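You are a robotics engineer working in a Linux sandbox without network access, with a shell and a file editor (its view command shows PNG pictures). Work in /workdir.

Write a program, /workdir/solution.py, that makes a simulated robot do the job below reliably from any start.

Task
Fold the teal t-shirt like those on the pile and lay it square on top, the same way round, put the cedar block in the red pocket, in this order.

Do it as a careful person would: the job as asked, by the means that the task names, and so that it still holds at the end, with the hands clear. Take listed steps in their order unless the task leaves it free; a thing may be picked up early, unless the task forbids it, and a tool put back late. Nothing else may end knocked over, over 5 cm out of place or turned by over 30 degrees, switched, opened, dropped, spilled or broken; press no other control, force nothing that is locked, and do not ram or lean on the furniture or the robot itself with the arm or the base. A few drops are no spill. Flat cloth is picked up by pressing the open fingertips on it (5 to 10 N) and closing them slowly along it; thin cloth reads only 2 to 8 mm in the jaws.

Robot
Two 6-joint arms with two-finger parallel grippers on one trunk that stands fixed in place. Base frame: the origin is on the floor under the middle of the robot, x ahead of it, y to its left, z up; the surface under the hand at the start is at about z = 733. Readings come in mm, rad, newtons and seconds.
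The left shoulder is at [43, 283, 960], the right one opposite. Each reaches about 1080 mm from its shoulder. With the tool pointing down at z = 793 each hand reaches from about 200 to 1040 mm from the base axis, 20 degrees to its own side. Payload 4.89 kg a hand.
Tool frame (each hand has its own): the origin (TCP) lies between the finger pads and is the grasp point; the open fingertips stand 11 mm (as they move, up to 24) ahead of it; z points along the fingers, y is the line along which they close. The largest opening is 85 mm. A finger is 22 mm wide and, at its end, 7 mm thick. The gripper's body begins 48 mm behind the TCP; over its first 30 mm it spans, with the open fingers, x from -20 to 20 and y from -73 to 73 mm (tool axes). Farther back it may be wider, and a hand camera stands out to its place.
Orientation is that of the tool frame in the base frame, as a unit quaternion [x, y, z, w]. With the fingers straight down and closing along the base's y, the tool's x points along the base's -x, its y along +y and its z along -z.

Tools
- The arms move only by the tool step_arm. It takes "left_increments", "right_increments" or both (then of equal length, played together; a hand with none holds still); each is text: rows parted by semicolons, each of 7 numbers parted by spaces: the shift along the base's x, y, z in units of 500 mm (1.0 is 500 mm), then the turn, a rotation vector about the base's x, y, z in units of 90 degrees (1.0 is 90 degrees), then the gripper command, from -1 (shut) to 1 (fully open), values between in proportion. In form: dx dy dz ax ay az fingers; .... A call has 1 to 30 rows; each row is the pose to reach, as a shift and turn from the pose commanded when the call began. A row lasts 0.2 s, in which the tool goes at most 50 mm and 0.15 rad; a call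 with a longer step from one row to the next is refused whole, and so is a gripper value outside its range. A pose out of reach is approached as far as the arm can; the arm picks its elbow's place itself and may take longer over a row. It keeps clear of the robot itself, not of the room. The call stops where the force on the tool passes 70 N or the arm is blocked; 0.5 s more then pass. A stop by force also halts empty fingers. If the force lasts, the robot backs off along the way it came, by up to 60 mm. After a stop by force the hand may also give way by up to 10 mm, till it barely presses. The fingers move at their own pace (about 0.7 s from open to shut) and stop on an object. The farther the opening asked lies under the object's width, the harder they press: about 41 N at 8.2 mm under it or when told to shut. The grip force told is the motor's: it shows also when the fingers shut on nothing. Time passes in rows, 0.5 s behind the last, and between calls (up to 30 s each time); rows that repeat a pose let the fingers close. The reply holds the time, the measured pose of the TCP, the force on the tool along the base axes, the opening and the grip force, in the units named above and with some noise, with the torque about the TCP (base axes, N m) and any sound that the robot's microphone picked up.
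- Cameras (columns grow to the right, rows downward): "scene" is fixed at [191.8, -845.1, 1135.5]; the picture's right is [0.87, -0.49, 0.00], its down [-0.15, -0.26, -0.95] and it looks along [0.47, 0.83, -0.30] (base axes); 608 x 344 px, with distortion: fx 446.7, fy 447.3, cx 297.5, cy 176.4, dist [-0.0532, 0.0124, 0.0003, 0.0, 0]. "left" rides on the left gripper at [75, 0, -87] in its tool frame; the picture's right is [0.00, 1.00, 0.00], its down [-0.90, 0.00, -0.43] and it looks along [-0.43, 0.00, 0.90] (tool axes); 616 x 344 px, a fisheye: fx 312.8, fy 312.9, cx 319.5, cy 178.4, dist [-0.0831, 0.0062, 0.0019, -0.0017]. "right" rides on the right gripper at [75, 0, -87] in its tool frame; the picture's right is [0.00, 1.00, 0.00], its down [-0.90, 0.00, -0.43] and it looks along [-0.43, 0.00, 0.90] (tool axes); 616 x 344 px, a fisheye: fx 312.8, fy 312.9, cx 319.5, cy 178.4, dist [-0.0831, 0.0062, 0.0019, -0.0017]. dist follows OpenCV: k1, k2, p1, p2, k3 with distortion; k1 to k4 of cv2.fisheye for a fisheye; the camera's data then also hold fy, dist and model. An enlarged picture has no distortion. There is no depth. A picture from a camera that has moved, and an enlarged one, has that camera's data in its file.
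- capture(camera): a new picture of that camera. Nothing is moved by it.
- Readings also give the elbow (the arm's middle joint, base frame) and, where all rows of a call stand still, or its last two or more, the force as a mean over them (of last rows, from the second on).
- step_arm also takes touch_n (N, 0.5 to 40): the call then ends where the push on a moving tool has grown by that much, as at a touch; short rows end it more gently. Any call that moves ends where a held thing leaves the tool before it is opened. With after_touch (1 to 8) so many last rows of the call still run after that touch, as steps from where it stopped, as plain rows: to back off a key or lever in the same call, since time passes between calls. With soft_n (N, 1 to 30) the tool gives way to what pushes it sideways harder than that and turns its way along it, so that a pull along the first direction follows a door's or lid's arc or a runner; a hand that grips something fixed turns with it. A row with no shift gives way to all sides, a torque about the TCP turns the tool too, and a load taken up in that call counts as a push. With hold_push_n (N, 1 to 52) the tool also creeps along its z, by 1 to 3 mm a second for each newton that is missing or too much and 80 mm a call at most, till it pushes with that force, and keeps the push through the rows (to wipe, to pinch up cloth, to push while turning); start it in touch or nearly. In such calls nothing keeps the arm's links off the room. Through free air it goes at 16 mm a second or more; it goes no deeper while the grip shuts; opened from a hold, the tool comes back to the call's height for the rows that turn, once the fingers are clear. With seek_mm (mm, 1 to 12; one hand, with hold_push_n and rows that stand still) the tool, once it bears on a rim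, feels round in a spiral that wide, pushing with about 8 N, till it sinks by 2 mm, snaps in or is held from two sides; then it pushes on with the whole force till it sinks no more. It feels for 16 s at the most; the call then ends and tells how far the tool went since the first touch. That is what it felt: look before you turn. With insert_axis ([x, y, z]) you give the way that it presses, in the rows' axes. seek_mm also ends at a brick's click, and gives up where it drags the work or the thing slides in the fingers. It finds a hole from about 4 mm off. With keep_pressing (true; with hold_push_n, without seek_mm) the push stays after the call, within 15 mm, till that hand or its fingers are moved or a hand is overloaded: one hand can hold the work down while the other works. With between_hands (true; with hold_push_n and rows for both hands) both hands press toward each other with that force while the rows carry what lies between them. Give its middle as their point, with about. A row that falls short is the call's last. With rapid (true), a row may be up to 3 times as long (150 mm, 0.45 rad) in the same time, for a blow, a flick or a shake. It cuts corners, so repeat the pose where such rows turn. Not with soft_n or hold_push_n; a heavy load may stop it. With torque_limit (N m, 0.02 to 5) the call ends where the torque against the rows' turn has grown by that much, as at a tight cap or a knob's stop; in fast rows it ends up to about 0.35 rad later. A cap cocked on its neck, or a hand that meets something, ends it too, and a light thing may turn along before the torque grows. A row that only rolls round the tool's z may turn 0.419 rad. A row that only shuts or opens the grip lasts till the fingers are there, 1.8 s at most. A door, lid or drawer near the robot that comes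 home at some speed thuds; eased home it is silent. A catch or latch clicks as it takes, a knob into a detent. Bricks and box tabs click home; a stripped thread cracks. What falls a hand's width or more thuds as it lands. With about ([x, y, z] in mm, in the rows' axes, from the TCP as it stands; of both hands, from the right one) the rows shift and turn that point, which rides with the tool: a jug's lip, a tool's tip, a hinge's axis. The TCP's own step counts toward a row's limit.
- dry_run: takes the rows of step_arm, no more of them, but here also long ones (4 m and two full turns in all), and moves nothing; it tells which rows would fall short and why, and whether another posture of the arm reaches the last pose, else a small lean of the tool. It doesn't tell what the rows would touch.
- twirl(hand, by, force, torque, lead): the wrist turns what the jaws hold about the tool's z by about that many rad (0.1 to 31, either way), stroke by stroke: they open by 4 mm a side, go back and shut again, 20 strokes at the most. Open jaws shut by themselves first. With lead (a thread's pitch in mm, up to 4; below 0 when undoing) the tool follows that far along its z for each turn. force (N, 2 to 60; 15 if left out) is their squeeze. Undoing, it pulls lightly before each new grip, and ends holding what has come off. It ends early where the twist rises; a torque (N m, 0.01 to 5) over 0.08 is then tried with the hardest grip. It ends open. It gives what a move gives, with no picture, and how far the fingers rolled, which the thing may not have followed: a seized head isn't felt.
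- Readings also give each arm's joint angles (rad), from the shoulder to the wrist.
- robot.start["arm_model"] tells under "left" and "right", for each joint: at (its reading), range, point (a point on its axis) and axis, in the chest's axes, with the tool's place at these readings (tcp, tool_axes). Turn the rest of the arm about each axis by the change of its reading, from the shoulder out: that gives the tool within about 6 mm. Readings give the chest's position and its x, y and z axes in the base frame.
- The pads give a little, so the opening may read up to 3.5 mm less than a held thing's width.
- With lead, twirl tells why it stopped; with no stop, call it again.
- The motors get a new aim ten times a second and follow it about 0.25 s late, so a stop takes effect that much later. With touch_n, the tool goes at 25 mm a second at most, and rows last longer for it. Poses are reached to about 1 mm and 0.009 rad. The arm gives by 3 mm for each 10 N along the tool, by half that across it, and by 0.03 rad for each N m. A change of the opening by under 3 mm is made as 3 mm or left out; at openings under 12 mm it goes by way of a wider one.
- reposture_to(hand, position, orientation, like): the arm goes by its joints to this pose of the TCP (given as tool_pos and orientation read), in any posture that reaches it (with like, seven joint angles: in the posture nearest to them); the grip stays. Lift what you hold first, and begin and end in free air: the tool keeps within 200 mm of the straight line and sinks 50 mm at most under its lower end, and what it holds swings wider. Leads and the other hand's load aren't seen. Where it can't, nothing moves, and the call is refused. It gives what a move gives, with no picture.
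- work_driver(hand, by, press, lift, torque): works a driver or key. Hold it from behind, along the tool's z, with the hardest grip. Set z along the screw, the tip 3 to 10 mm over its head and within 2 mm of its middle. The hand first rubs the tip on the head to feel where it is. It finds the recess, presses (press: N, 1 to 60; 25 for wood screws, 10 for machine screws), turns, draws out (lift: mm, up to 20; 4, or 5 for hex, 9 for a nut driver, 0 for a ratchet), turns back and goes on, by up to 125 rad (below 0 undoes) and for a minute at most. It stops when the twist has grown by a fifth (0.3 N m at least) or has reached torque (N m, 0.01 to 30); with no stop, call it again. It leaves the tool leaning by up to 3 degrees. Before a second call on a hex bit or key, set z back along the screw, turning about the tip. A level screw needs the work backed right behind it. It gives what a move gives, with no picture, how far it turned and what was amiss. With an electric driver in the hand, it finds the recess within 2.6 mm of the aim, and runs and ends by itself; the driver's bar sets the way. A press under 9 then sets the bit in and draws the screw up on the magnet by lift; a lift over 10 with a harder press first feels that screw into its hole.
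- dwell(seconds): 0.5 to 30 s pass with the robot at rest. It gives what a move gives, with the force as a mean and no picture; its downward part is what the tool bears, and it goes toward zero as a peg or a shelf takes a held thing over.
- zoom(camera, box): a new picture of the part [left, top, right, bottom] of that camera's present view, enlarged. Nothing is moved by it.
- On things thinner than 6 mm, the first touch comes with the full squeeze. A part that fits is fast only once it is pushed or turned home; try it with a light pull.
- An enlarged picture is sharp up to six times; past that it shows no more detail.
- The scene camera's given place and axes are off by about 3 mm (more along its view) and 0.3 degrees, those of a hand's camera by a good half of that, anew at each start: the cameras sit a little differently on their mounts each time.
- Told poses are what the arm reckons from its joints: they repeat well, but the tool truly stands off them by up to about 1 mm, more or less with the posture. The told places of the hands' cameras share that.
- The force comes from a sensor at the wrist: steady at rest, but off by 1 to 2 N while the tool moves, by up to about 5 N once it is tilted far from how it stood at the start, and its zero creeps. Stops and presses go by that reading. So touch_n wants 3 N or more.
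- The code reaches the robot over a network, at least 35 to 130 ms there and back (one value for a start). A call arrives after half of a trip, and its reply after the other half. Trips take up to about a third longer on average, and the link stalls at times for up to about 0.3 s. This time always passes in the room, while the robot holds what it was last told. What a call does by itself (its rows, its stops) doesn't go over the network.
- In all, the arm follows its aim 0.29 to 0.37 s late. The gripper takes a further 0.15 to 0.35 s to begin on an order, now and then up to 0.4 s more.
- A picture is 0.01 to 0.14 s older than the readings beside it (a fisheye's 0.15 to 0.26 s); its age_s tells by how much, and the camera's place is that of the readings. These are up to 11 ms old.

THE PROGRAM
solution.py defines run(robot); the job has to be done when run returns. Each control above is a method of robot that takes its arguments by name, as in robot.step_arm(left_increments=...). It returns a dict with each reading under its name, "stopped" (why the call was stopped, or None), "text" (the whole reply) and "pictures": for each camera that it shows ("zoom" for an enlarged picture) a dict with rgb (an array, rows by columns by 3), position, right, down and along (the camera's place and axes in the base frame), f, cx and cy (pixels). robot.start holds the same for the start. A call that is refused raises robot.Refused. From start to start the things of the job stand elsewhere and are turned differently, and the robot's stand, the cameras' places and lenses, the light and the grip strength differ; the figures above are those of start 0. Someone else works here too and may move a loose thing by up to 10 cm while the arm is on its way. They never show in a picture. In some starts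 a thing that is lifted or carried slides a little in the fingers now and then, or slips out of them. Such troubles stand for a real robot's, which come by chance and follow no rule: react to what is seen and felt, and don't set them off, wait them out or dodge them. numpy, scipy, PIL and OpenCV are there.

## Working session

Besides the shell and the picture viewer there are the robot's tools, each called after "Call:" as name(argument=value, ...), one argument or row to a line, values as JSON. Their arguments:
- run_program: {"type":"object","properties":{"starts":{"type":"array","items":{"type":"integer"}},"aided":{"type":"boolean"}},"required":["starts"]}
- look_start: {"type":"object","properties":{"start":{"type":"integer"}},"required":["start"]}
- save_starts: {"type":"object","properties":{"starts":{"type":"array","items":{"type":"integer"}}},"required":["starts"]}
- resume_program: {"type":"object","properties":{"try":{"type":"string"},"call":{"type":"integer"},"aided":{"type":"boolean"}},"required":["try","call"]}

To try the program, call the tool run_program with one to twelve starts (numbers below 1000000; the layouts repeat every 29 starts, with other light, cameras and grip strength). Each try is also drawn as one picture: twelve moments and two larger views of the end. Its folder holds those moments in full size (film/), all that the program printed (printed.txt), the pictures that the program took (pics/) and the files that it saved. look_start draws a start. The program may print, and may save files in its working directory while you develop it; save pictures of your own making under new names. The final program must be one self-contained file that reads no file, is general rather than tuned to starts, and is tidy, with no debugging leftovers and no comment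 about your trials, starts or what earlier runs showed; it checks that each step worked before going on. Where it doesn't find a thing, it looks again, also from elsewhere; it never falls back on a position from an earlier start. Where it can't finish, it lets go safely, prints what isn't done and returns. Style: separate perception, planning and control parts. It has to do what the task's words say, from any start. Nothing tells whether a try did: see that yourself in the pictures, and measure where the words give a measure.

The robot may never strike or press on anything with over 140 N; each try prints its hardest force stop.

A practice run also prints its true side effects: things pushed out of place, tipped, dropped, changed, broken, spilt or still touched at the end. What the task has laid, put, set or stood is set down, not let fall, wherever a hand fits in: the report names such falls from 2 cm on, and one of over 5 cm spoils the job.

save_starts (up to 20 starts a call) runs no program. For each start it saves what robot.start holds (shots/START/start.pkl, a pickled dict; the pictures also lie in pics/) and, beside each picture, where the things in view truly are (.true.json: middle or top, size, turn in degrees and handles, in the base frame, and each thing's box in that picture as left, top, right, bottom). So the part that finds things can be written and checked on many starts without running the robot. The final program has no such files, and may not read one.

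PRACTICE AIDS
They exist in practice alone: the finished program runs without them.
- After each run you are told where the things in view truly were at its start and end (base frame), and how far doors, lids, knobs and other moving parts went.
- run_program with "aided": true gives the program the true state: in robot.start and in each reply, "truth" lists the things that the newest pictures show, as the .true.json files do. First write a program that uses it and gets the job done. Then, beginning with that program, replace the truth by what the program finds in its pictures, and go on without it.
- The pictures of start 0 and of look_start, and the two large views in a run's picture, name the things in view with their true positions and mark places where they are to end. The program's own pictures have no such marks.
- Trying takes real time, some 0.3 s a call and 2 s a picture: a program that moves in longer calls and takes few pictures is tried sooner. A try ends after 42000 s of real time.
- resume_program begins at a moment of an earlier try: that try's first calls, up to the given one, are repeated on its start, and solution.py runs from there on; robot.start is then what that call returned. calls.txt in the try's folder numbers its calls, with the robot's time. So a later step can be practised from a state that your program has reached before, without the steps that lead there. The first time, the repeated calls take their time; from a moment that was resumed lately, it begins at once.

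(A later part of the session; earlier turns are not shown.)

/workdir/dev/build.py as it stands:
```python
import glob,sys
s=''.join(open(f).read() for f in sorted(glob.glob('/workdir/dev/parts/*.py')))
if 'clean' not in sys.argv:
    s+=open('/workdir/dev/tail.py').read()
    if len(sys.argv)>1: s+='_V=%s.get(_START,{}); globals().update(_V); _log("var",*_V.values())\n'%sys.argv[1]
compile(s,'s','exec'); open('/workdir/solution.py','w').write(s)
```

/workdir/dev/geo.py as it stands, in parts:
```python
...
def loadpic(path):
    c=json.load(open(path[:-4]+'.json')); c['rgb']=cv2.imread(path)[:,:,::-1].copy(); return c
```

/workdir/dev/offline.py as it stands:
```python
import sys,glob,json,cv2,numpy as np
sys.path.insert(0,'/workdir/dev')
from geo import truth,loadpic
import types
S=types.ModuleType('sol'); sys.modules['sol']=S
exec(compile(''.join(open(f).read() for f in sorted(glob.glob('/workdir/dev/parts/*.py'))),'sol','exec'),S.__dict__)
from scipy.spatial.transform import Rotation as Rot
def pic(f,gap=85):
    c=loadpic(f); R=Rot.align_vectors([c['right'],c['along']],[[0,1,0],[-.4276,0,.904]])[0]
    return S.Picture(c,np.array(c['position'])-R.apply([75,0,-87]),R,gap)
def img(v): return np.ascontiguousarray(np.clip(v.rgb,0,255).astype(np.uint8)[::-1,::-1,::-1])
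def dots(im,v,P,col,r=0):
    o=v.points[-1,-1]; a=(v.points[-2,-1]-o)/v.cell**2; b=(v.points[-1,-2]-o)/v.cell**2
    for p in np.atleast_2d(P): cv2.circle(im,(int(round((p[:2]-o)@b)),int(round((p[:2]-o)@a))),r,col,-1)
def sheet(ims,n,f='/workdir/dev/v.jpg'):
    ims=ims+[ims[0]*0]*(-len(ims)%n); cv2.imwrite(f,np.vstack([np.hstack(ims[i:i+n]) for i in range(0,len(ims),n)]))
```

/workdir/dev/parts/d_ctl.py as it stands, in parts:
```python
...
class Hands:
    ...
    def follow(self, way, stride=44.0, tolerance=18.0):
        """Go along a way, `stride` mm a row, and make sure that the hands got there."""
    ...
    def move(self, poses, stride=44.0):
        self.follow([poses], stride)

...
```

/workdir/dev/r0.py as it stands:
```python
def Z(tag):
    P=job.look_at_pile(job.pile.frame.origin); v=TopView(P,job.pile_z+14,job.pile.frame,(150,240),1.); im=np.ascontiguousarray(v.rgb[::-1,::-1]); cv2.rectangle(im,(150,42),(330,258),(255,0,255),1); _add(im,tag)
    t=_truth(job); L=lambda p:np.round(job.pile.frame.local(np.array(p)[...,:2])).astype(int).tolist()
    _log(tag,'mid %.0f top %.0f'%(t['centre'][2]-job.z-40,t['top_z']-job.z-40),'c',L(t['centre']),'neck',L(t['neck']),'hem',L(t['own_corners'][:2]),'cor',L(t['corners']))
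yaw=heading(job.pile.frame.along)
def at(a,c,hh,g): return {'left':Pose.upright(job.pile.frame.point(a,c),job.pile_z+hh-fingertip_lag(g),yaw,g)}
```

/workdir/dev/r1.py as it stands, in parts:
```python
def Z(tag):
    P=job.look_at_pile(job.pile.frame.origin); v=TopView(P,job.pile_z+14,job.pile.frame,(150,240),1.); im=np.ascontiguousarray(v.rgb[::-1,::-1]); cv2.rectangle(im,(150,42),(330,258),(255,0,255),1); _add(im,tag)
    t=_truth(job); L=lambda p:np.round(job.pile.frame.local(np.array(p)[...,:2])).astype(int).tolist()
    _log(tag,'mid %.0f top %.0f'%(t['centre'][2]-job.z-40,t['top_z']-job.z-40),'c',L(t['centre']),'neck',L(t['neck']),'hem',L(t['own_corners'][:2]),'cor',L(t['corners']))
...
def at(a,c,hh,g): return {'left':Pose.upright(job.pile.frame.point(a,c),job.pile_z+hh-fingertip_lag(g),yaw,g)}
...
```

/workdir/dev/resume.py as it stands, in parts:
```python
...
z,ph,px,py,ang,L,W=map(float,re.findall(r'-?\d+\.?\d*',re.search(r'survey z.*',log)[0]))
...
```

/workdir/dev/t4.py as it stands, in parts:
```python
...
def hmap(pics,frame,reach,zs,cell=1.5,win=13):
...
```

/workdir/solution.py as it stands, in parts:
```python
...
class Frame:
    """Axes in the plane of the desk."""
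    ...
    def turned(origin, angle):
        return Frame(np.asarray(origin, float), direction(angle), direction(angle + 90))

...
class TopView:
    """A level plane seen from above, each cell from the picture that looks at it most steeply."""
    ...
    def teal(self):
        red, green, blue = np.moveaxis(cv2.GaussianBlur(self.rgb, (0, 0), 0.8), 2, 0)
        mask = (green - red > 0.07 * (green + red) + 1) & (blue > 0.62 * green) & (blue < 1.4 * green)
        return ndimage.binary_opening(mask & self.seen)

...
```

Call:
resume_program(
  try="019_start121",
  call=101,
  aided=true,
)

```text
start 121: the program ran to its end; ended at 246 s after 53 calls; force stops 0; side effects: none; picture: runs/020_start121/film.png
truly, at the start (base frame, mm): teal t-shirt middle [669.0, -17.0, 740.0], its own corners (two of the hem, then the upper outer ends) [[903.0, -180.0, 739.0], [898.0, 153.0, 740.0], [550.0, 233.0, 740.0], [558.0, -272.0, 740.0]], the middle of its top edge [466.0, -21.0, 739.0], 100% lying open; cedar block middle [679.0, -335.0, 751.0], turned 175.0 degrees; red pocket top [509.0, 363.0, 742.0], turned -97.0 degrees; numbering press knob middle [724.0, -463.0, 812.0], turned to -0.0 degrees (shut 0.0, open 18.0); numbering press middle [728.0, -463.0, 780.0], turned -97.0 degrees; postage printer print key middle [1013.0, -285.0, 868.0], slid to -0.0 (shut 0.0, open 3.0); shallow basket middle [502.0, -405.0, 762.0], turned -97.0 degrees; postal scale tare key middle [936.0, -123.0, 759.0], slid to -0.0 (shut 0.0, open 3.0); folded teal t-shirt middle [685.0, 377.0, 771.0]; postage printer middle [1025.0, -286.0, 800.0], turned -97.0 degrees; keeping tray middle [647.0, 386.0, 745.0], turned -97.0 degrees; folded teal t-shirt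 middle [680.0, 383.0, 751.0]; postcard bundle middle [1013.0, -501.0, 770.0], turned -90.0 degrees; postcard bundle middle [1023.0, -513.0, 792.0], turned -116.0 degrees; desk right top drawer middle [550.0, -276.0, 584.0], slid to 0.0 (shut 0.0, open 360.0); postcard bundle middle [1017.0, -507.0, 748.0], turned -107.0 degrees
truly, at the end (base frame, mm): teal t-shirt middle [660.0, 368.0, 784.0], its own corners (two of the hem, then the upper outer ends) [[783.0, 403.0, 782.0], [755.0, 324.0, 782.0], [674.0, 402.0, 778.0], [670.0, 303.0, 794.0]], the middle of its top edge [765.0, 349.0, 782.0], 26% lying open; cedar block middle [679.0, -335.0, 751.0], turned 175.0 degrees; red pocket top [509.0, 363.0, 742.0], turned -97.0 degrees; shallow basket middle [502.0, -405.0, 762.0], turned -97.0 degrees; numbering press knob middle [724.0, -463.0, 812.0], turned to -0.0 degrees (shut 0.0, open 18.0); folded teal t-shirt middle [685.0, 375.0, 766.0]; folded teal t-shirt middle [680.0, 382.0, 750.0]; numbering press middle [728.0, -463.0, 780.0], turned -97.0 degrees; keeping tray middle [647.0, 386.0, 745.0], turned -97.0 degrees; sleeved postcard middle [872.0, 325.0, 738.0], turned -96.0 degrees; lot ticket middle [892.0, 494.0, 738.0], turned -99.0 degrees
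truly, parts that move: numbering press knob turns from 0 (shut) to 18 (open) degrees: -0 at the start, -0 to -0 on the way, -0 at the end; postage printer print key slides from 0 (shut) to 3 (open) mm: -0 at the start, -0 to -0 on the way, -0 at the end; postal scale tare key slides from 0 (shut) to 3 (open) mm: -0 at the start, -0 to -0 on the way, -0 at the end; desk right top drawer slides from 0 (shut) to 360 (open) mm: 0 at the start, 0 to 0 on the way, 0 at the end; library seal press lever turns from 0 (shut) to 26 (open) degrees: -0 at the start, -0 to -0 on the way, -0 at the end; desk right second drawer slides from 0 (shut) to 360 (open) mm: 0 at the start, 0 to 0 on the way, 0 at the end; sleeve heat sealer bar turns from 0 (shut) to 24 (open) degrees: -0 at the start, -0 to -0 on the way, -0 at the end; library seal press seal die slides from 0 (shut) to 16 (open) mm: -0 at the start, -0 to -0 on the way, -0 at the end
```

```bash
cd /workdir; d=$(ls -d runs/* | tail -1); cat $d/log.txt; cat > dev/t9.py <<'EOF'
from t4 import *
d=sorted(glob.glob('/workdir/runs/*'))[-1]; src=open(d+'/solution.py').read(); m=re.search(r'job.z=([\d.]+);.*?turned\(\[(.*?), (.*?)\],(.*?)\)',src); z,px,py,ang=map(float,m.groups()); fr=S.Frame.turned((px,py),ang)
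fs=[f for f in sorted(glob.glob(d+'/pics/*_left.png')) if loadpic(f)['position'][2]>z+400]; a=[];b=[]
for k in range(0,len(fs),3):
    P=[pic(f) for f in fs[k:k+2]]; h=hmap(P,fr,(135,120),z+np.arange(20,100,1.))-z; v=S.TopView(P,z+55,fr,(135,120),1.5)
    m=ndimage.binary_erosion(ndimage.binary_fill_holes(v.teal()),iterations=4)
    a.append(cv2.resize(img(S.TopView(P[:1],z+55,fr,(135,120),.75)),(322,362))); b.append(cv2.resize(cv2.applyColorMap(np.uint8(np.clip((h-30)*m/50,0,1)*255)[::-1,::-1],cv2.COLORMAP_TURBO),(322,362)))
sheet(a+b,len(a))
EOF
cd dev; python3 t9.py
```

```text
raw mid 20 top 46 c [-11, -4] neck [94, -19] hem [[103, 37], [82, -35]] cor [[98, -62], [88, 67], [-87, 96], [-98, -89]]
-85 1.1 0.4
-50 1.0 1.5
-15 1.4 1.4
20 1.3 1.5
50 0.7 1.1
78 0.6 1.6
spread mid 11 top 38 c [-15, -10] neck [93, -15] hem [[102, 39], [83, -42]] cor [[-100, -98], [103, -62], [93, 63], [-100, 84]]
pat mid 8 top 33 c [-15, -11] neck [91, -18] hem [[103, 39], [85, -43]] cor [[-103, -100], [103, -68], [93, 62], [-102, 83]]
shoulder mid 7 top 30 c [-15, -11] neck [92, -18] hem [[104, 38], [85, -44]] cor [[-103, -100], [104, -69], [79, 76], [-101, 83]]
```

View /workdir/dev/v.jpg

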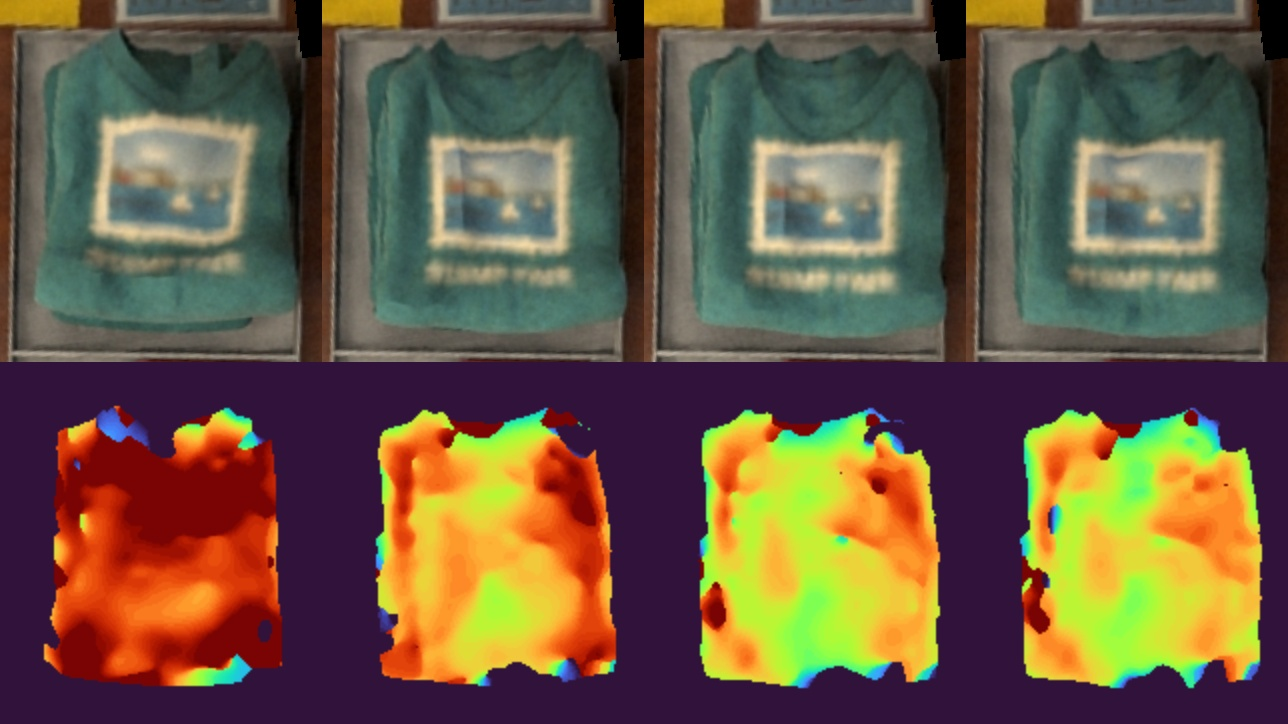

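```bash
cd /workdir; (cat dev/r0.py; cat <<'EOF'
def pat(L,d=2): h.move(at(*L[0],90,85)); h.follow([at(a,c,hh,85) for a,c in L for hh in (55,d,d,55)],28)
pat([(52,-42),(52,42),(84,30),(84,0),(84,-30),(52,-14),(52,14)])
Z('far')
pat([(15,34),(15,0),(15,-34),(-22,-34),(-22,0),(-22,34),(-58,34),(-58,-34),(-89,-34),(-89,0),(-89,34)])
Z('near')
for a in (55,80):
    h.follow([at(a,0,60,30),at(a,0,5,30),at(a,0,5,30)]+[at(a,0,5,g) for g in (45,60,75)]+[at(a,0,60,75)],25)
Z('spread')
pat([(66,-22),(66,22),(30,22),(30,-22),(-40,-22),(-40,22),(-80,22),(-80,-22)],-3)
Z('again')
EOF
) > dev/r1.py; python3 dev/resume.py 019_start121 dev/r1.py 83 >/dev/null
```

```text
(no output)
```

Call:
resume_program(
  try="019_start121",
  call=101,
  aided=true,
)

```text
start 121: the program ran to its end; ended at 245 s after 41 calls; force stops 0; side effects: none; picture: runs/021_start121/film.png
truly, at the start (base frame, mm): teal t-shirt middle [669.0, -17.0, 740.0], its own corners (two of the hem, then the upper outer ends) [[903.0, -180.0, 739.0], [898.0, 153.0, 740.0], [550.0, 233.0, 740.0], [558.0, -272.0, 740.0]], the middle of its top edge [466.0, -21.0, 739.0], 100% lying open; cedar block middle [679.0, -335.0, 751.0], turned 175.0 degrees; red pocket top [509.0, 363.0, 742.0], turned -97.0 degrees; numbering press knob middle [724.0, -463.0, 812.0], turned to -0.0 degrees (shut 0.0, open 18.0); numbering press middle [728.0, -463.0, 780.0], turned -97.0 degrees; postage printer print key middle [1013.0, -285.0, 868.0], slid to -0.0 (shut 0.0, open 3.0); shallow basket middle [502.0, -405.0, 762.0], turned -97.0 degrees; postal scale tare key middle [936.0, -123.0, 759.0], slid to -0.0 (shut 0.0, open 3.0); folded teal t-shirt middle [685.0, 377.0, 771.0]; postage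 printer middle [1025.0, -286.0, 800.0], turned -97.0 degrees; keeping tray middle [647.0, 386.0, 745.0], turned -97.0 degrees; folded teal t-shirt middle [680.0, 383.0, 751.0]; postcard bundle middle [1013.0, -501.0, 770.0], turned -90.0 degrees; postcard bundle middle [1023.0, -513.0, 792.0], turned -116.0 degrees; desk right top drawer middle [550.0, -276.0, 584.0], slid to 0.0 (shut 0.0, open 360.0); postcard bundle middle [1017.0, -507.0, 748.0], turned -107.0 degrees
truly, at the end (base frame, mm): teal t-shirt middle [663.0, 374.0, 782.0], its own corners (two of the hem, then the upper outer ends) [[785.0, 404.0, 780.0], [759.0, 326.0, 778.0], [671.0, 406.0, 777.0], [674.0, 311.0, 794.0]], the middle of its top edge [771.0, 345.0, 782.0], 25% lying open; cedar block middle [679.0, -335.0, 751.0], turned 175.0 degrees; red pocket top [509.0, 363.0, 742.0], turned -97.0 degrees; shallow basket middle [502.0, -405.0, 762.0], turned -97.0 degrees; numbering press knob middle [724.0, -463.0, 812.0], turned to -0.0 degrees (shut 0.0, open 18.0); folded teal t-shirt middle [685.0, 376.0, 765.0]; folded teal t-shirt middle [680.0, 383.0, 749.0]; numbering press middle [728.0, -463.0, 780.0], turned -97.0 degrees; keeping tray middle [647.0, 386.0, 745.0], turned -97.0 degrees; sleeved postcard middle [872.0, 325.0, 738.0], turned -96.0 degrees; lot ticket middle [892.0, 494.0, 738.0], turned -99.0 degrees
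truly, parts that move: numbering press knob turns from 0 (shut) to 18 (open) degrees: -0 at the start, -0 to -0 on the way, -0 at the end; postage printer print key slides from 0 (shut) to 3 (open) mm: -0 at the start, -0 to -0 on the way, -0 at the end; postal scale tare key slides from 0 (shut) to 3 (open) mm: -0 at the start, -0 to -0 on the way, -0 at the end; desk right top drawer slides from 0 (shut) to 360 (open) mm: 0 at the start, 0 to 0 on the way, 0 at the end; library seal press lever turns from 0 (shut) to 26 (open) degrees: -0 at the start, -0 to -0 on the way, -0 at the end; library seal press seal die slides from 0 (shut) to 16 (open) mm: -0 at the start, -0 to -0 on the way, -0 at the end; sleeve heat sealer bar turns from 0 (shut) to 24 (open) degrees: -0 at the start, -0 to -0 on the way, -0 at the end
```

```bash
cd /workdir; d=$(ls -d runs/* | tail -1); cat $d/log.txt; cd dev; python3 t9.py
```

```text
far mid 15 top 47 c [-9, -4] neck [99, -20] hem [[106, 37], [88, -39]] cor [[108, -69], [95, 65], [-87, 96], [-96, -89]]
near mid 9 top 29 c [-12, -4] neck [98, -20] hem [[105, 37], [87, -38]] cor [[106, -71], [92, 67], [-93, 95], [-102, -89]]
spread mid 9 top 31 c [-12, -4] neck [97, -23] hem [[105, 39], [87, -41]] cor [[-102, -89], [106, -65], [95, 60], [-93, 95]]
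again mid 5 top 25 c [-12, -4] neck [98, -21] hem [[105, 39], [88, -41]] cor [[107, -72], [93, 64], [-94, 95], [-104, -88]]
```

View /workdir/dev/v.jpg

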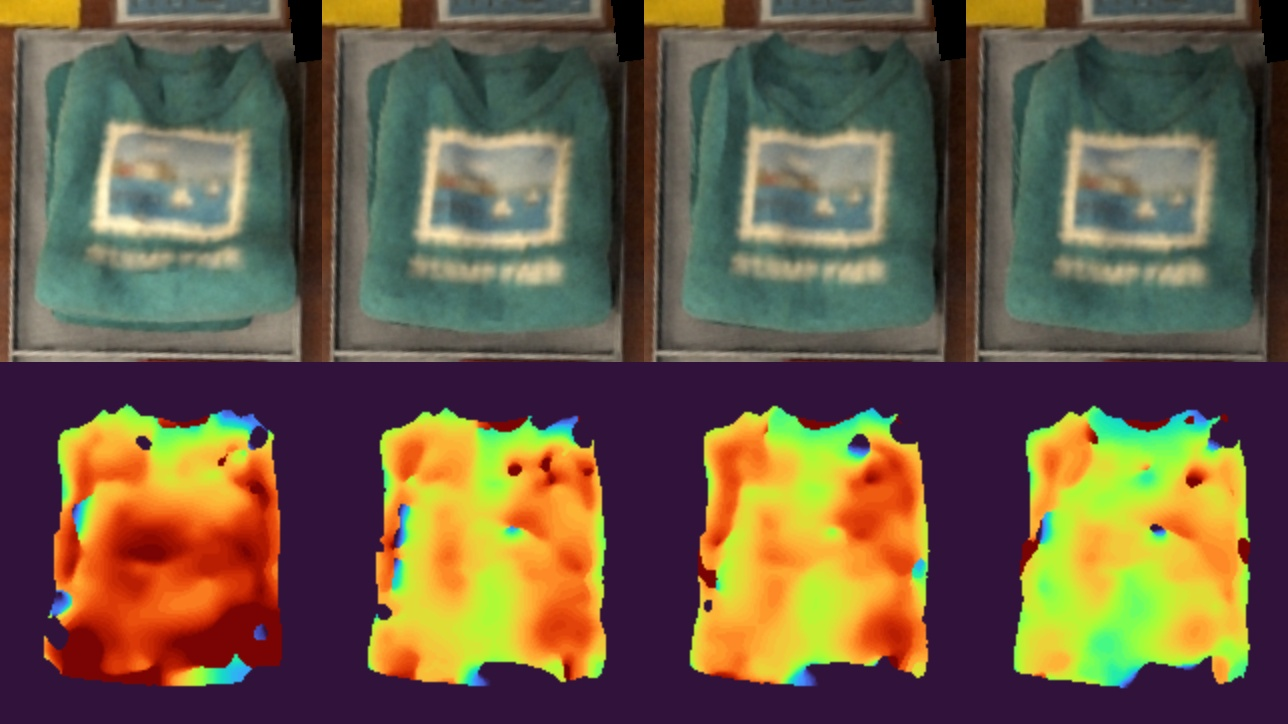

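```bash
cd /workdir; wc -l dev/parts/*.py dev/tail.py; cat dev/parts/a_head.py dev/parts/c_plan.py
```

```text
   89 dev/parts/a_head.py
  406 dev/parts/b_see.py
  277 dev/parts/c_plan.py
  136 dev/parts/d_ctl.py
  362 dev/parts/e_job.py
   62 dev/tail.py
 1332 total
"""Fold the teal t-shirt, lay it on the pile, then put the cedar block in the red pocket.

The shirt is folded in four moves:
  1. Both hands lift it by one fold line and lay it face down across the desk. That shakes it
     out and leaves the first side folded in.
  2. They fold the second side in, by its sleeve and its hem corner.
  3. They bring the hem up to the shoulders.
  4. The left hand gathers that fold into a stiff ridge and turns the packet over onto the pile.

Lengths are in mm and angles in degrees, in the base frame.
"""
from contextlib import suppress
from dataclasses import dataclass, replace
from enum import IntEnum
from itertools import combinations

import cv2
import numpy as np
from scipy import ndimage
from scipy.optimize import least_squares
from scipy.spatial import cKDTree
from scipy.spatial.transform import Rotation

HANDS = ("left", "right")
SIDE = {"left": 1, "right": -1}
OTHER = {"left": "right", "right": "left"}
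UP = np.array([0.0, 0.0, 1.0])
ROUGH_DESK_Z = 733.0
TRAY_FLOOR, POCKET_RIM = 5.0, 12.0  # over the desk
FULL_GAP = 85.0
FINGER_LENGTH = 23.0  # from the TCP to the nearly shut fingertips

# Half the outline of a t-shirt as (way from the hem, way from the middle line); it is scaled to fit.
HALF_PATTERN = np.array([(0, 0), (0, 166), (268, 166), (247, 205), (343, 257),
                         (402, 161), (433, 72), (448, 56), (437, 28), (435, 0)], float)
# Length, width and height of the block, by the face that it lies on.
BLOCK_STANCES = ((40, 26, 28), (40, 28, 26), (28, 26, 40))


class Trouble(Exception):
    """A step did not go as planned."""


def unit(vector):
    return np.asarray(vector, float) / np.linalg.norm(vector)


def heading(vector):
    return float(np.degrees(np.arctan2(vector[1], vector[0])))


def direction(angle):
    return np.array([np.cos(np.radians(angle)), np.sin(np.radians(angle))])


def left_of(vector):
    return np.array([-vector[1], vector[0]])


def wrap(angle, period=360.0):
    return (angle + period / 2) % period - period / 2


def at_height(point, z):
    return np.array([point[0], point[1], z], float)


@dataclass
class Frame:
    """Axes in the plane of the desk."""
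    origin: np.ndarray
    along: np.ndarray
    across: np.ndarray

    @staticmethod
    def turned(origin, angle):
        return Frame(np.asarray(origin, float), direction(angle), direction(angle + 90))

    def point(self, along, across=0.0):
        return self.origin + along * self.along + across * self.across

    def local(self, points):
        return (np.asarray(points) - self.origin) @ np.array([self.along, self.across]).T

    def facing(self, way):
        """The same axes, with `across` on the side of `way`."""
        return self if self.across @ way >= 0 else replace(self, across=-self.across)


# ---------------------------------------------------------------------------------------------
# Planning
# ---------------------------------------------------------------------------------------------

TOOL_DOWN = Rotation.from_quat([0, 1, 0, 0])
ARM_BASE = {hand: np.array([60.0, 420.0 * SIDE[hand], 960.0]) for hand in HANDS}
TOOL_LENGTH, WRIST_LINK, WRIST_OFFSET = 242.0, 100.0, 134.0
LONGEST_STRETCH = 798.0  # from the shoulder to the wrist, with the elbow still bent

PINCH_LEAN = 24.0  # the most that a hand may lean and still pinch flat cloth
PILE_TO_WORK = 374.0  # from the pile's middle to that of a shirt laid beside it, with room for the hands
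FOLD_TAKE_UP = 8.0  # the cloth that goes into half the bend of a fold
# The way that carries an edge over a fold and lays it out taut, as (way on, height) in shares of its span.
OVER_FOLD = ((0, 0), (0.1, 0.13), (0.28, 0.29), (0.46, 0.33), (0.68, 0.19), (0.9, 0.03), (1, 0))

# How wide each kind of pinch begins, and how far its middle lies from the cloth's edge.
FOLD_GAP = 42.0
EDGE_GAP, EDGE_INSET = 34.0, 14.0
SLEEVE_GAP, SLEEVE_INSET = 36.0, 22.0
RIDGE_GAP, RIDGE_INSET = 84.0, 32.0

# Where the fingertips stop short of a pinched part's mirror image, since it unrolls once let go.
SLEEVE_SLACK, CORNER_SLACK, HEM_SLACK = 36.0, 44.0, 0.0
RIDGE_TO_MIDDLE = 30.0  # from the fingertips on the ridge to the packet's middle once it has unrolled
# How far the fingers trail at the end of each move.
SIDE_LEAN, HEM_LEAN, LAY_LEAN = 40.0, 30.0, 45.0

BLOCK_GRIP_HEIGHT = 10.0  # of the fingertips over the block's foot
BLOCK_CARRY_HEIGHT = 30.0  # of the block's foot over the desk


@dataclass
class Pose:
    """Where the fingertips meet, how the tool is turned and how wide it is open."""
    tip: np.ndarray
    rotation: Rotation
    gap: float

    @staticmethod
    def upright(point, z, yaw, gap):
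        """Fingers down, the camera behind them as seen along yaw, closing across yaw."""
        return Pose(at_height(point, z), Rotation.from_euler("z", yaw, degrees=True) * TOOL_DOWN, gap)

    @property
    def tcp(self):
        return self.backed(FINGER_LENGTH).tip

    def backed(self, way):
        return replace(self, tip=self.tip - self.rotation.apply(UP * way))

    def shifted(self, shift=(0, 0), up=0.0):
        return replace(self, tip=self.tip + at_height(shift, up))

    def opened(self, gap):
        return replace(self, gap=gap)

    def leaning(self, toward, angle, about=None):
        """The fingers swung to point toward a level direction, about their tips or another point."""
        swing = Rotation.from_rotvec(np.cross(at_height(unit(toward[:2]), 0), UP) * np.radians(angle))
        about = self.tip if about is None else about
        return Pose(about + swing.apply(self.tip - about), swing * self.rotation, self.gap)


def reaches(hand, pose):
    fingers = pose.rotation.apply(UP)
    wrist = pose.tcp - TOOL_LENGTH * fingers - ARM_BASE[hand]
    swing = np.degrees(np.arcsin(min(1.0, WRIST_OFFSET / np.linalg.norm(wrist[:2]))))
    elbow_axis = at_height(direction(heading(wrist) + SIDE[hand] * swing + 90), 0)
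    forearm_end = wrist - WRIST_LINK * unit(np.cross(fingers, elbow_axis)) + SIDE[hand] * WRIST_OFFSET * elbow_axis
    return np.linalg.norm(forearm_end) < LONGEST_STRETCH


def in_reach(hand, pose, toward=None, about=None):
    """The pose, leaning no more than the arm needs to get there."""
    toward = pose.tip - ARM_BASE[hand] if toward is None else toward
    for angle in range(0, 56, 2):
        leaning = pose.leaning(toward, angle, about)
        if reaches(hand, leaning):
            return leaning
    raise Trouble(f"the {hand} hand does not reach far enough")


def viewpoint(hand, place, z, height, aside=0.0):
    """A pose from which the hand's camera sees a place clear of the fingers."""
    pose = Pose.upright(place[:2] + np.array([52 - 0.21 * height, aside]), z + height, 0, FULL_GAP)
    return in_reach(hand, pose, about=at_height(place, z))


def over_fold(start, end):
    """Points on the way over a fold, each with the share of the span that lies behind it."""
    return [(start + share * (end - start) + UP * height * np.linalg.norm(end - start), share)
            for share, height in OVER_FOLD]


def trailing(hand, pose, way, angle):
    """The pose with its fingers trailing behind along a way, by as much of an angle as the arm allows."""
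    for lean in np.arange(angle, 0, -2.0):
        if reaches(hand, pose.leaning(-way, lean)):
            return pose.leaning(-way, lean).shifted(up=0.3 * lean)
    return in_reach(hand, pose)


def work_area(shirt, pile):
    """Axes away from the robot and to its left, at the near end of the free place that the shirt lies on."""
    desk = Frame.turned(shirt.frame.point(225 * shirt.scale), wrap(heading(pile.frame.along), 90))
    front = desk.local(shirt.cloth.points)[:, 0].min()
    to_pile = desk.local(pile.frame.origin)[1]
    aside = np.clip(to_pile - np.sign(to_pile) * PILE_TO_WORK, -100, 100)
    return replace(desk, origin=desk.point(front, aside))


@dataclass
class FirstGrips:
    """The two pinches on the first fold line, and the pull that brings the far one within reach."""
    near_hand: str
    near: Pose
    far: Pose
    away: np.ndarray
    pull: np.ndarray


def plan_first_grips(frame, scale, width, desk, z):
    """Pinches at the hem and the shoulder, on the side of the shirt that `frame.across` points to."""
    line = width / 2 + FOLD_TAKE_UP
    shoulder = scale * np.interp(line / scale, HALF_PATTERN[6:3:-1, 1], HALF_PATTERN[6:3:-1, 0])
    near, far = sorted((frame.point(24, line), frame.point(shoulder - 15, line)), key=lambda p: p @ desk.along)
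    far_hand = "left" if frame.across @ desk.across > 0 else "right"
    away = unit(far - near)
    near_pose, far_pose = (Pose.upright(point, z, heading(away), FOLD_GAP) for point in (near, far))
    outward = unit(near - frame.point(235 * scale))
    for way in range(0, 260, 10):
        if reaches(far_hand, far_pose.shifted(way * outward, 40).leaning(away, PINCH_LEAN)):
            return FirstGrips(OTHER[far_hand], near_pose, far_pose, away, outward * (way + 25 * (way > 0)))
    raise Trouble("the shirt lies too far away")


def plan_first_fold(held, hang, shirt_middle, desk, z):
    """Lift the shirt by its fold line, turn it across the desk and lay it face down, away from the robot."""
    bar = held["left"].tip[:2] - held["right"].tip[:2]
    middle = held["right"].tip[:2] + bar / 2
    turn = wrap(heading(desk.across) - heading(bar))
    yaw = wrap(heading(bar), 180)

    def both(centre, height, share):
        half = direction(heading(bar) + share * turn) * (np.linalg.norm(bar) / 2 + 2)
        return {hand: in_reach(hand, Pose.upright(centre + SIDE[hand] * half, z + height, yaw + share * turn, 0))
                for hand in HANDS}

    inward = shirt_middle - middle
    end = hang - 28
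    start = desk.point(end - hang - 72)
    lift = [both(middle + 0.05 * inward, 60, 0),
            both(middle + 0.6 * inward - 40 * desk.along, 0.56 * hang, 0.05),
            both(shirt_middle - 80 * desk.along, 0.92 * hang, 0.25),
            both((shirt_middle + start) / 2 - 30 * desk.along, hang + 80, 0.62),
            both(start, hang + 95, 1)]
    lay = [both(desk.point(end - back), height, 1)
           for back, height in ((hang + 72, hang + 10), (hang - 8, hang - 22), (0.53 * hang, 0.49 * hang), (40, 41), (0, 11))]
    return lift, lay


def plan_second_grips(frame, scale, cloth, line, z):
    """Pinches on the hem corner and the sleeve tip, as far as they still lie outside the second fold line."""
    local = frame.local(cloth.points)
    sleeve = local[local[:, 0] > 230 * scale]
    depth = sleeve[:, 1].min()
    sleeve_grip = sleeve[sleeve[:, 1] < depth + 4, 0].mean() + 4, depth + SLEEVE_INSET
    corner_grip = 20, local[np.abs(local[:, 0] - 22) < 6, 1].min() + EDGE_INSET
    sleeve_hand = "left" if frame.along[1] > 0 else "right"
    parts = ((sleeve_hand, sleeve_grip, SLEEVE_GAP), (OTHER[sleeve_hand], corner_grip, EDGE_GAP))
    grips = {hand: Pose.upright(frame.point(*point), z, heading(-frame.along), gap)
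             for hand, point, gap in parts if point[1] < -line - 20}
    if not grips:
        raise Trouble("something sticks out where it can't be folded in")
    return sleeve_hand, grips


def side_by_side(middle, away, half, z, gap, far_hand):
    """Both hands close together, one beyond the other and leaning apart, closing across `away`."""
    far = Pose.upright(middle + half * away, z, heading(away), gap).leaning(-away, 4)
    near = Pose.upright(middle - half * away, z, heading(away), gap).leaning(away, 21)
    for extra in range(0, 30, 2):
        poses = {far_hand: far.leaning(away, extra), OTHER[far_hand]: near.leaning(away, extra)}
        if all(reaches(hand, pose.shifted(up=40)) for hand, pose in poses.items()):
            break
    return poses, extra


def far_hand_at(middle):
    return "left" if middle[1] > 0 else "right"


def plan_pull(frame, scale, width, desk, z):
    """How far to draw the shirt in, so that both hands will reach both of its ends."""
    room = desk.local(frame.point(220 * scale, -width / 2))[0] + 20
    for pull in np.arange(0, room, 10):
        ends = [frame.point(along, -pull) for along in (10, 410 * scale)]
        far_hand = far_hand_at(np.mean(ends, axis=0))
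        if all(side_by_side(end, frame.across, width / 2 - 20, z, 0, far_hand)[1] <= 2 for end in ends):
            return pull
    return max(room, 0.0)


def plan_second_fold(frame, grips, sleeve_hand, line, pull, z):
    """Draw the shirt in, then carry its near side over a fold that lies `line` from the middle."""
    way = [{} for _ in OVER_FOLD]
    for hand, grip in grips.items():
        along, across = frame.local(grip.tip[:2])
        start = at_height(frame.point(along, across - pull), z + 10)
        landing = -across - 2 * line - (SLEEVE_SLACK if hand == sleeve_hand else CORNER_SLACK) - pull
        end = at_height(frame.point(along, landing), z + (18 if hand == sleeve_hand else 11))
        for poses, (point, share) in zip(way, over_fold(start, end)):
            poses[hand] = trailing(hand, Pose(point, grip.rotation, 0), frame.across, SIDE_LEAN * share)
    return way


def plan_hem_fold(strip, desk, z):
    """Pinches near both corners of the strip's hem, and the way that lays them on its shoulders."""
    frame = strip.frame.facing(desk.along)
    far_hand = far_hand_at(frame.point(strip.length / 2))
    near, far = sorted(strip.corners, key=lambda corner: corner @ frame.across)
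    half = max(np.linalg.norm(far - near) / 2 - 24, 56)
    start = at_height(frame.point(EDGE_INSET), z + 4)
    end = at_height(frame.point(strip.length - EDGE_INSET - HEM_SLACK), z + 34)
    grips, _ = side_by_side(start[:2], unit(far - near), half, z, EDGE_GAP, far_hand)
    way = []
    for point, share in over_fold(start, end)[1:]:
        poses, _ = side_by_side(point[:2], frame.across, half + 3, point[2], 0, far_hand)
        way.append({hand: trailing(hand, pose, frame.along, HEM_LEAN * max(0.0, 2 * share - 1))
                    for hand, pose in poses.items()})
    return grips, way


def plan_ridge_grip(packet, z):
    """The wide pinch over the middle of the packet's fold; `packet.frame.along` points to its open end."""
    point = packet.frame.point(RIDGE_INSET - packet.length / 2)
    yaw = wrap(heading(packet.frame.across), 180)
    return in_reach("left", Pose.upright(point, z, yaw, RIDGE_GAP), direction(yaw)), yaw


def plan_stacking(packet, yaw, pile, z, pile_z):
    """Lift the packet by its ridge, and lay it on the pile open end first with its other face up."""
    grip = packet.frame.point(RIDGE_INSET - packet.length / 2)
    inward, collar = packet.frame.along, pile.frame.along
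    hang = packet.length - 40
    end = pile.frame.point(-RIDGE_TO_MIDDLE)
    end_yaw = yaw + wrap(heading(-collar) - heading(inward))
    lift = [Pose.upright(grip + 15 * inward, z + 55, yaw, 0),
            Pose.upright(grip + 0.4 * hang * inward, z + 0.85 * hang, yaw, 0),
            Pose.upright(grip + 0.8 * hang * inward, pile_z + hang + 40, yaw, 0),
            Pose.upright(end + hang * collar, pile_z + hang + 32, end_yaw, 0)]
    lay = []
    for share in (0, 0.15, 0.35, 0.6, 0.85, 1):
        height = hang * (0.6 * (1 - share) + 0.4 * np.sqrt(1 - share ** 2)) + 14 + 8 * share
        pose = Pose.upright(end + hang * (1 - share) * collar, pile_z + height, end_yaw, 0)
        lay.append(pose.leaning(collar, LAY_LEAN * min(1.0, 1.3 * share)))
    return ([{"left": in_reach("left", pose)} for pose in way] for way in (lift, lay))


def plan_pats(pile, z):
    """Open fingertips all over the top of the pile, from the collar out to the fold."""
    yaw = wrap(heading(pile.frame.along), 180)
    places = [pile.frame.point(along * pile.length, across * pile.width * (-1) ** row)
              for row, along in enumerate((0.3, 0.1, -0.1, -0.27, -0.41)) for across in (-0.19, 0, 0.19)
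              if across or row % 3]
    return [in_reach("left", Pose.upright(place, z, yaw, FULL_GAP)) for place in places]


def plan_block_grip(hand, block, long_way):
    """Fingers on the block's two ends or on its two sides, open no wider than need be."""
    closing = block.frame.along if long_way else block.frame.across
    yaw = wrap(heading(closing) - 90 + 25 * SIDE[hand], 180) - 25 * SIDE[hand]
    span = block.size[0 if long_way else 1]
    grip = Pose.upright(block.frame.origin + (2, 0), block.foot_z + BLOCK_GRIP_HEIGHT, yaw, span + 14)
    return in_reach(hand, grip, direction(yaw)), span
```

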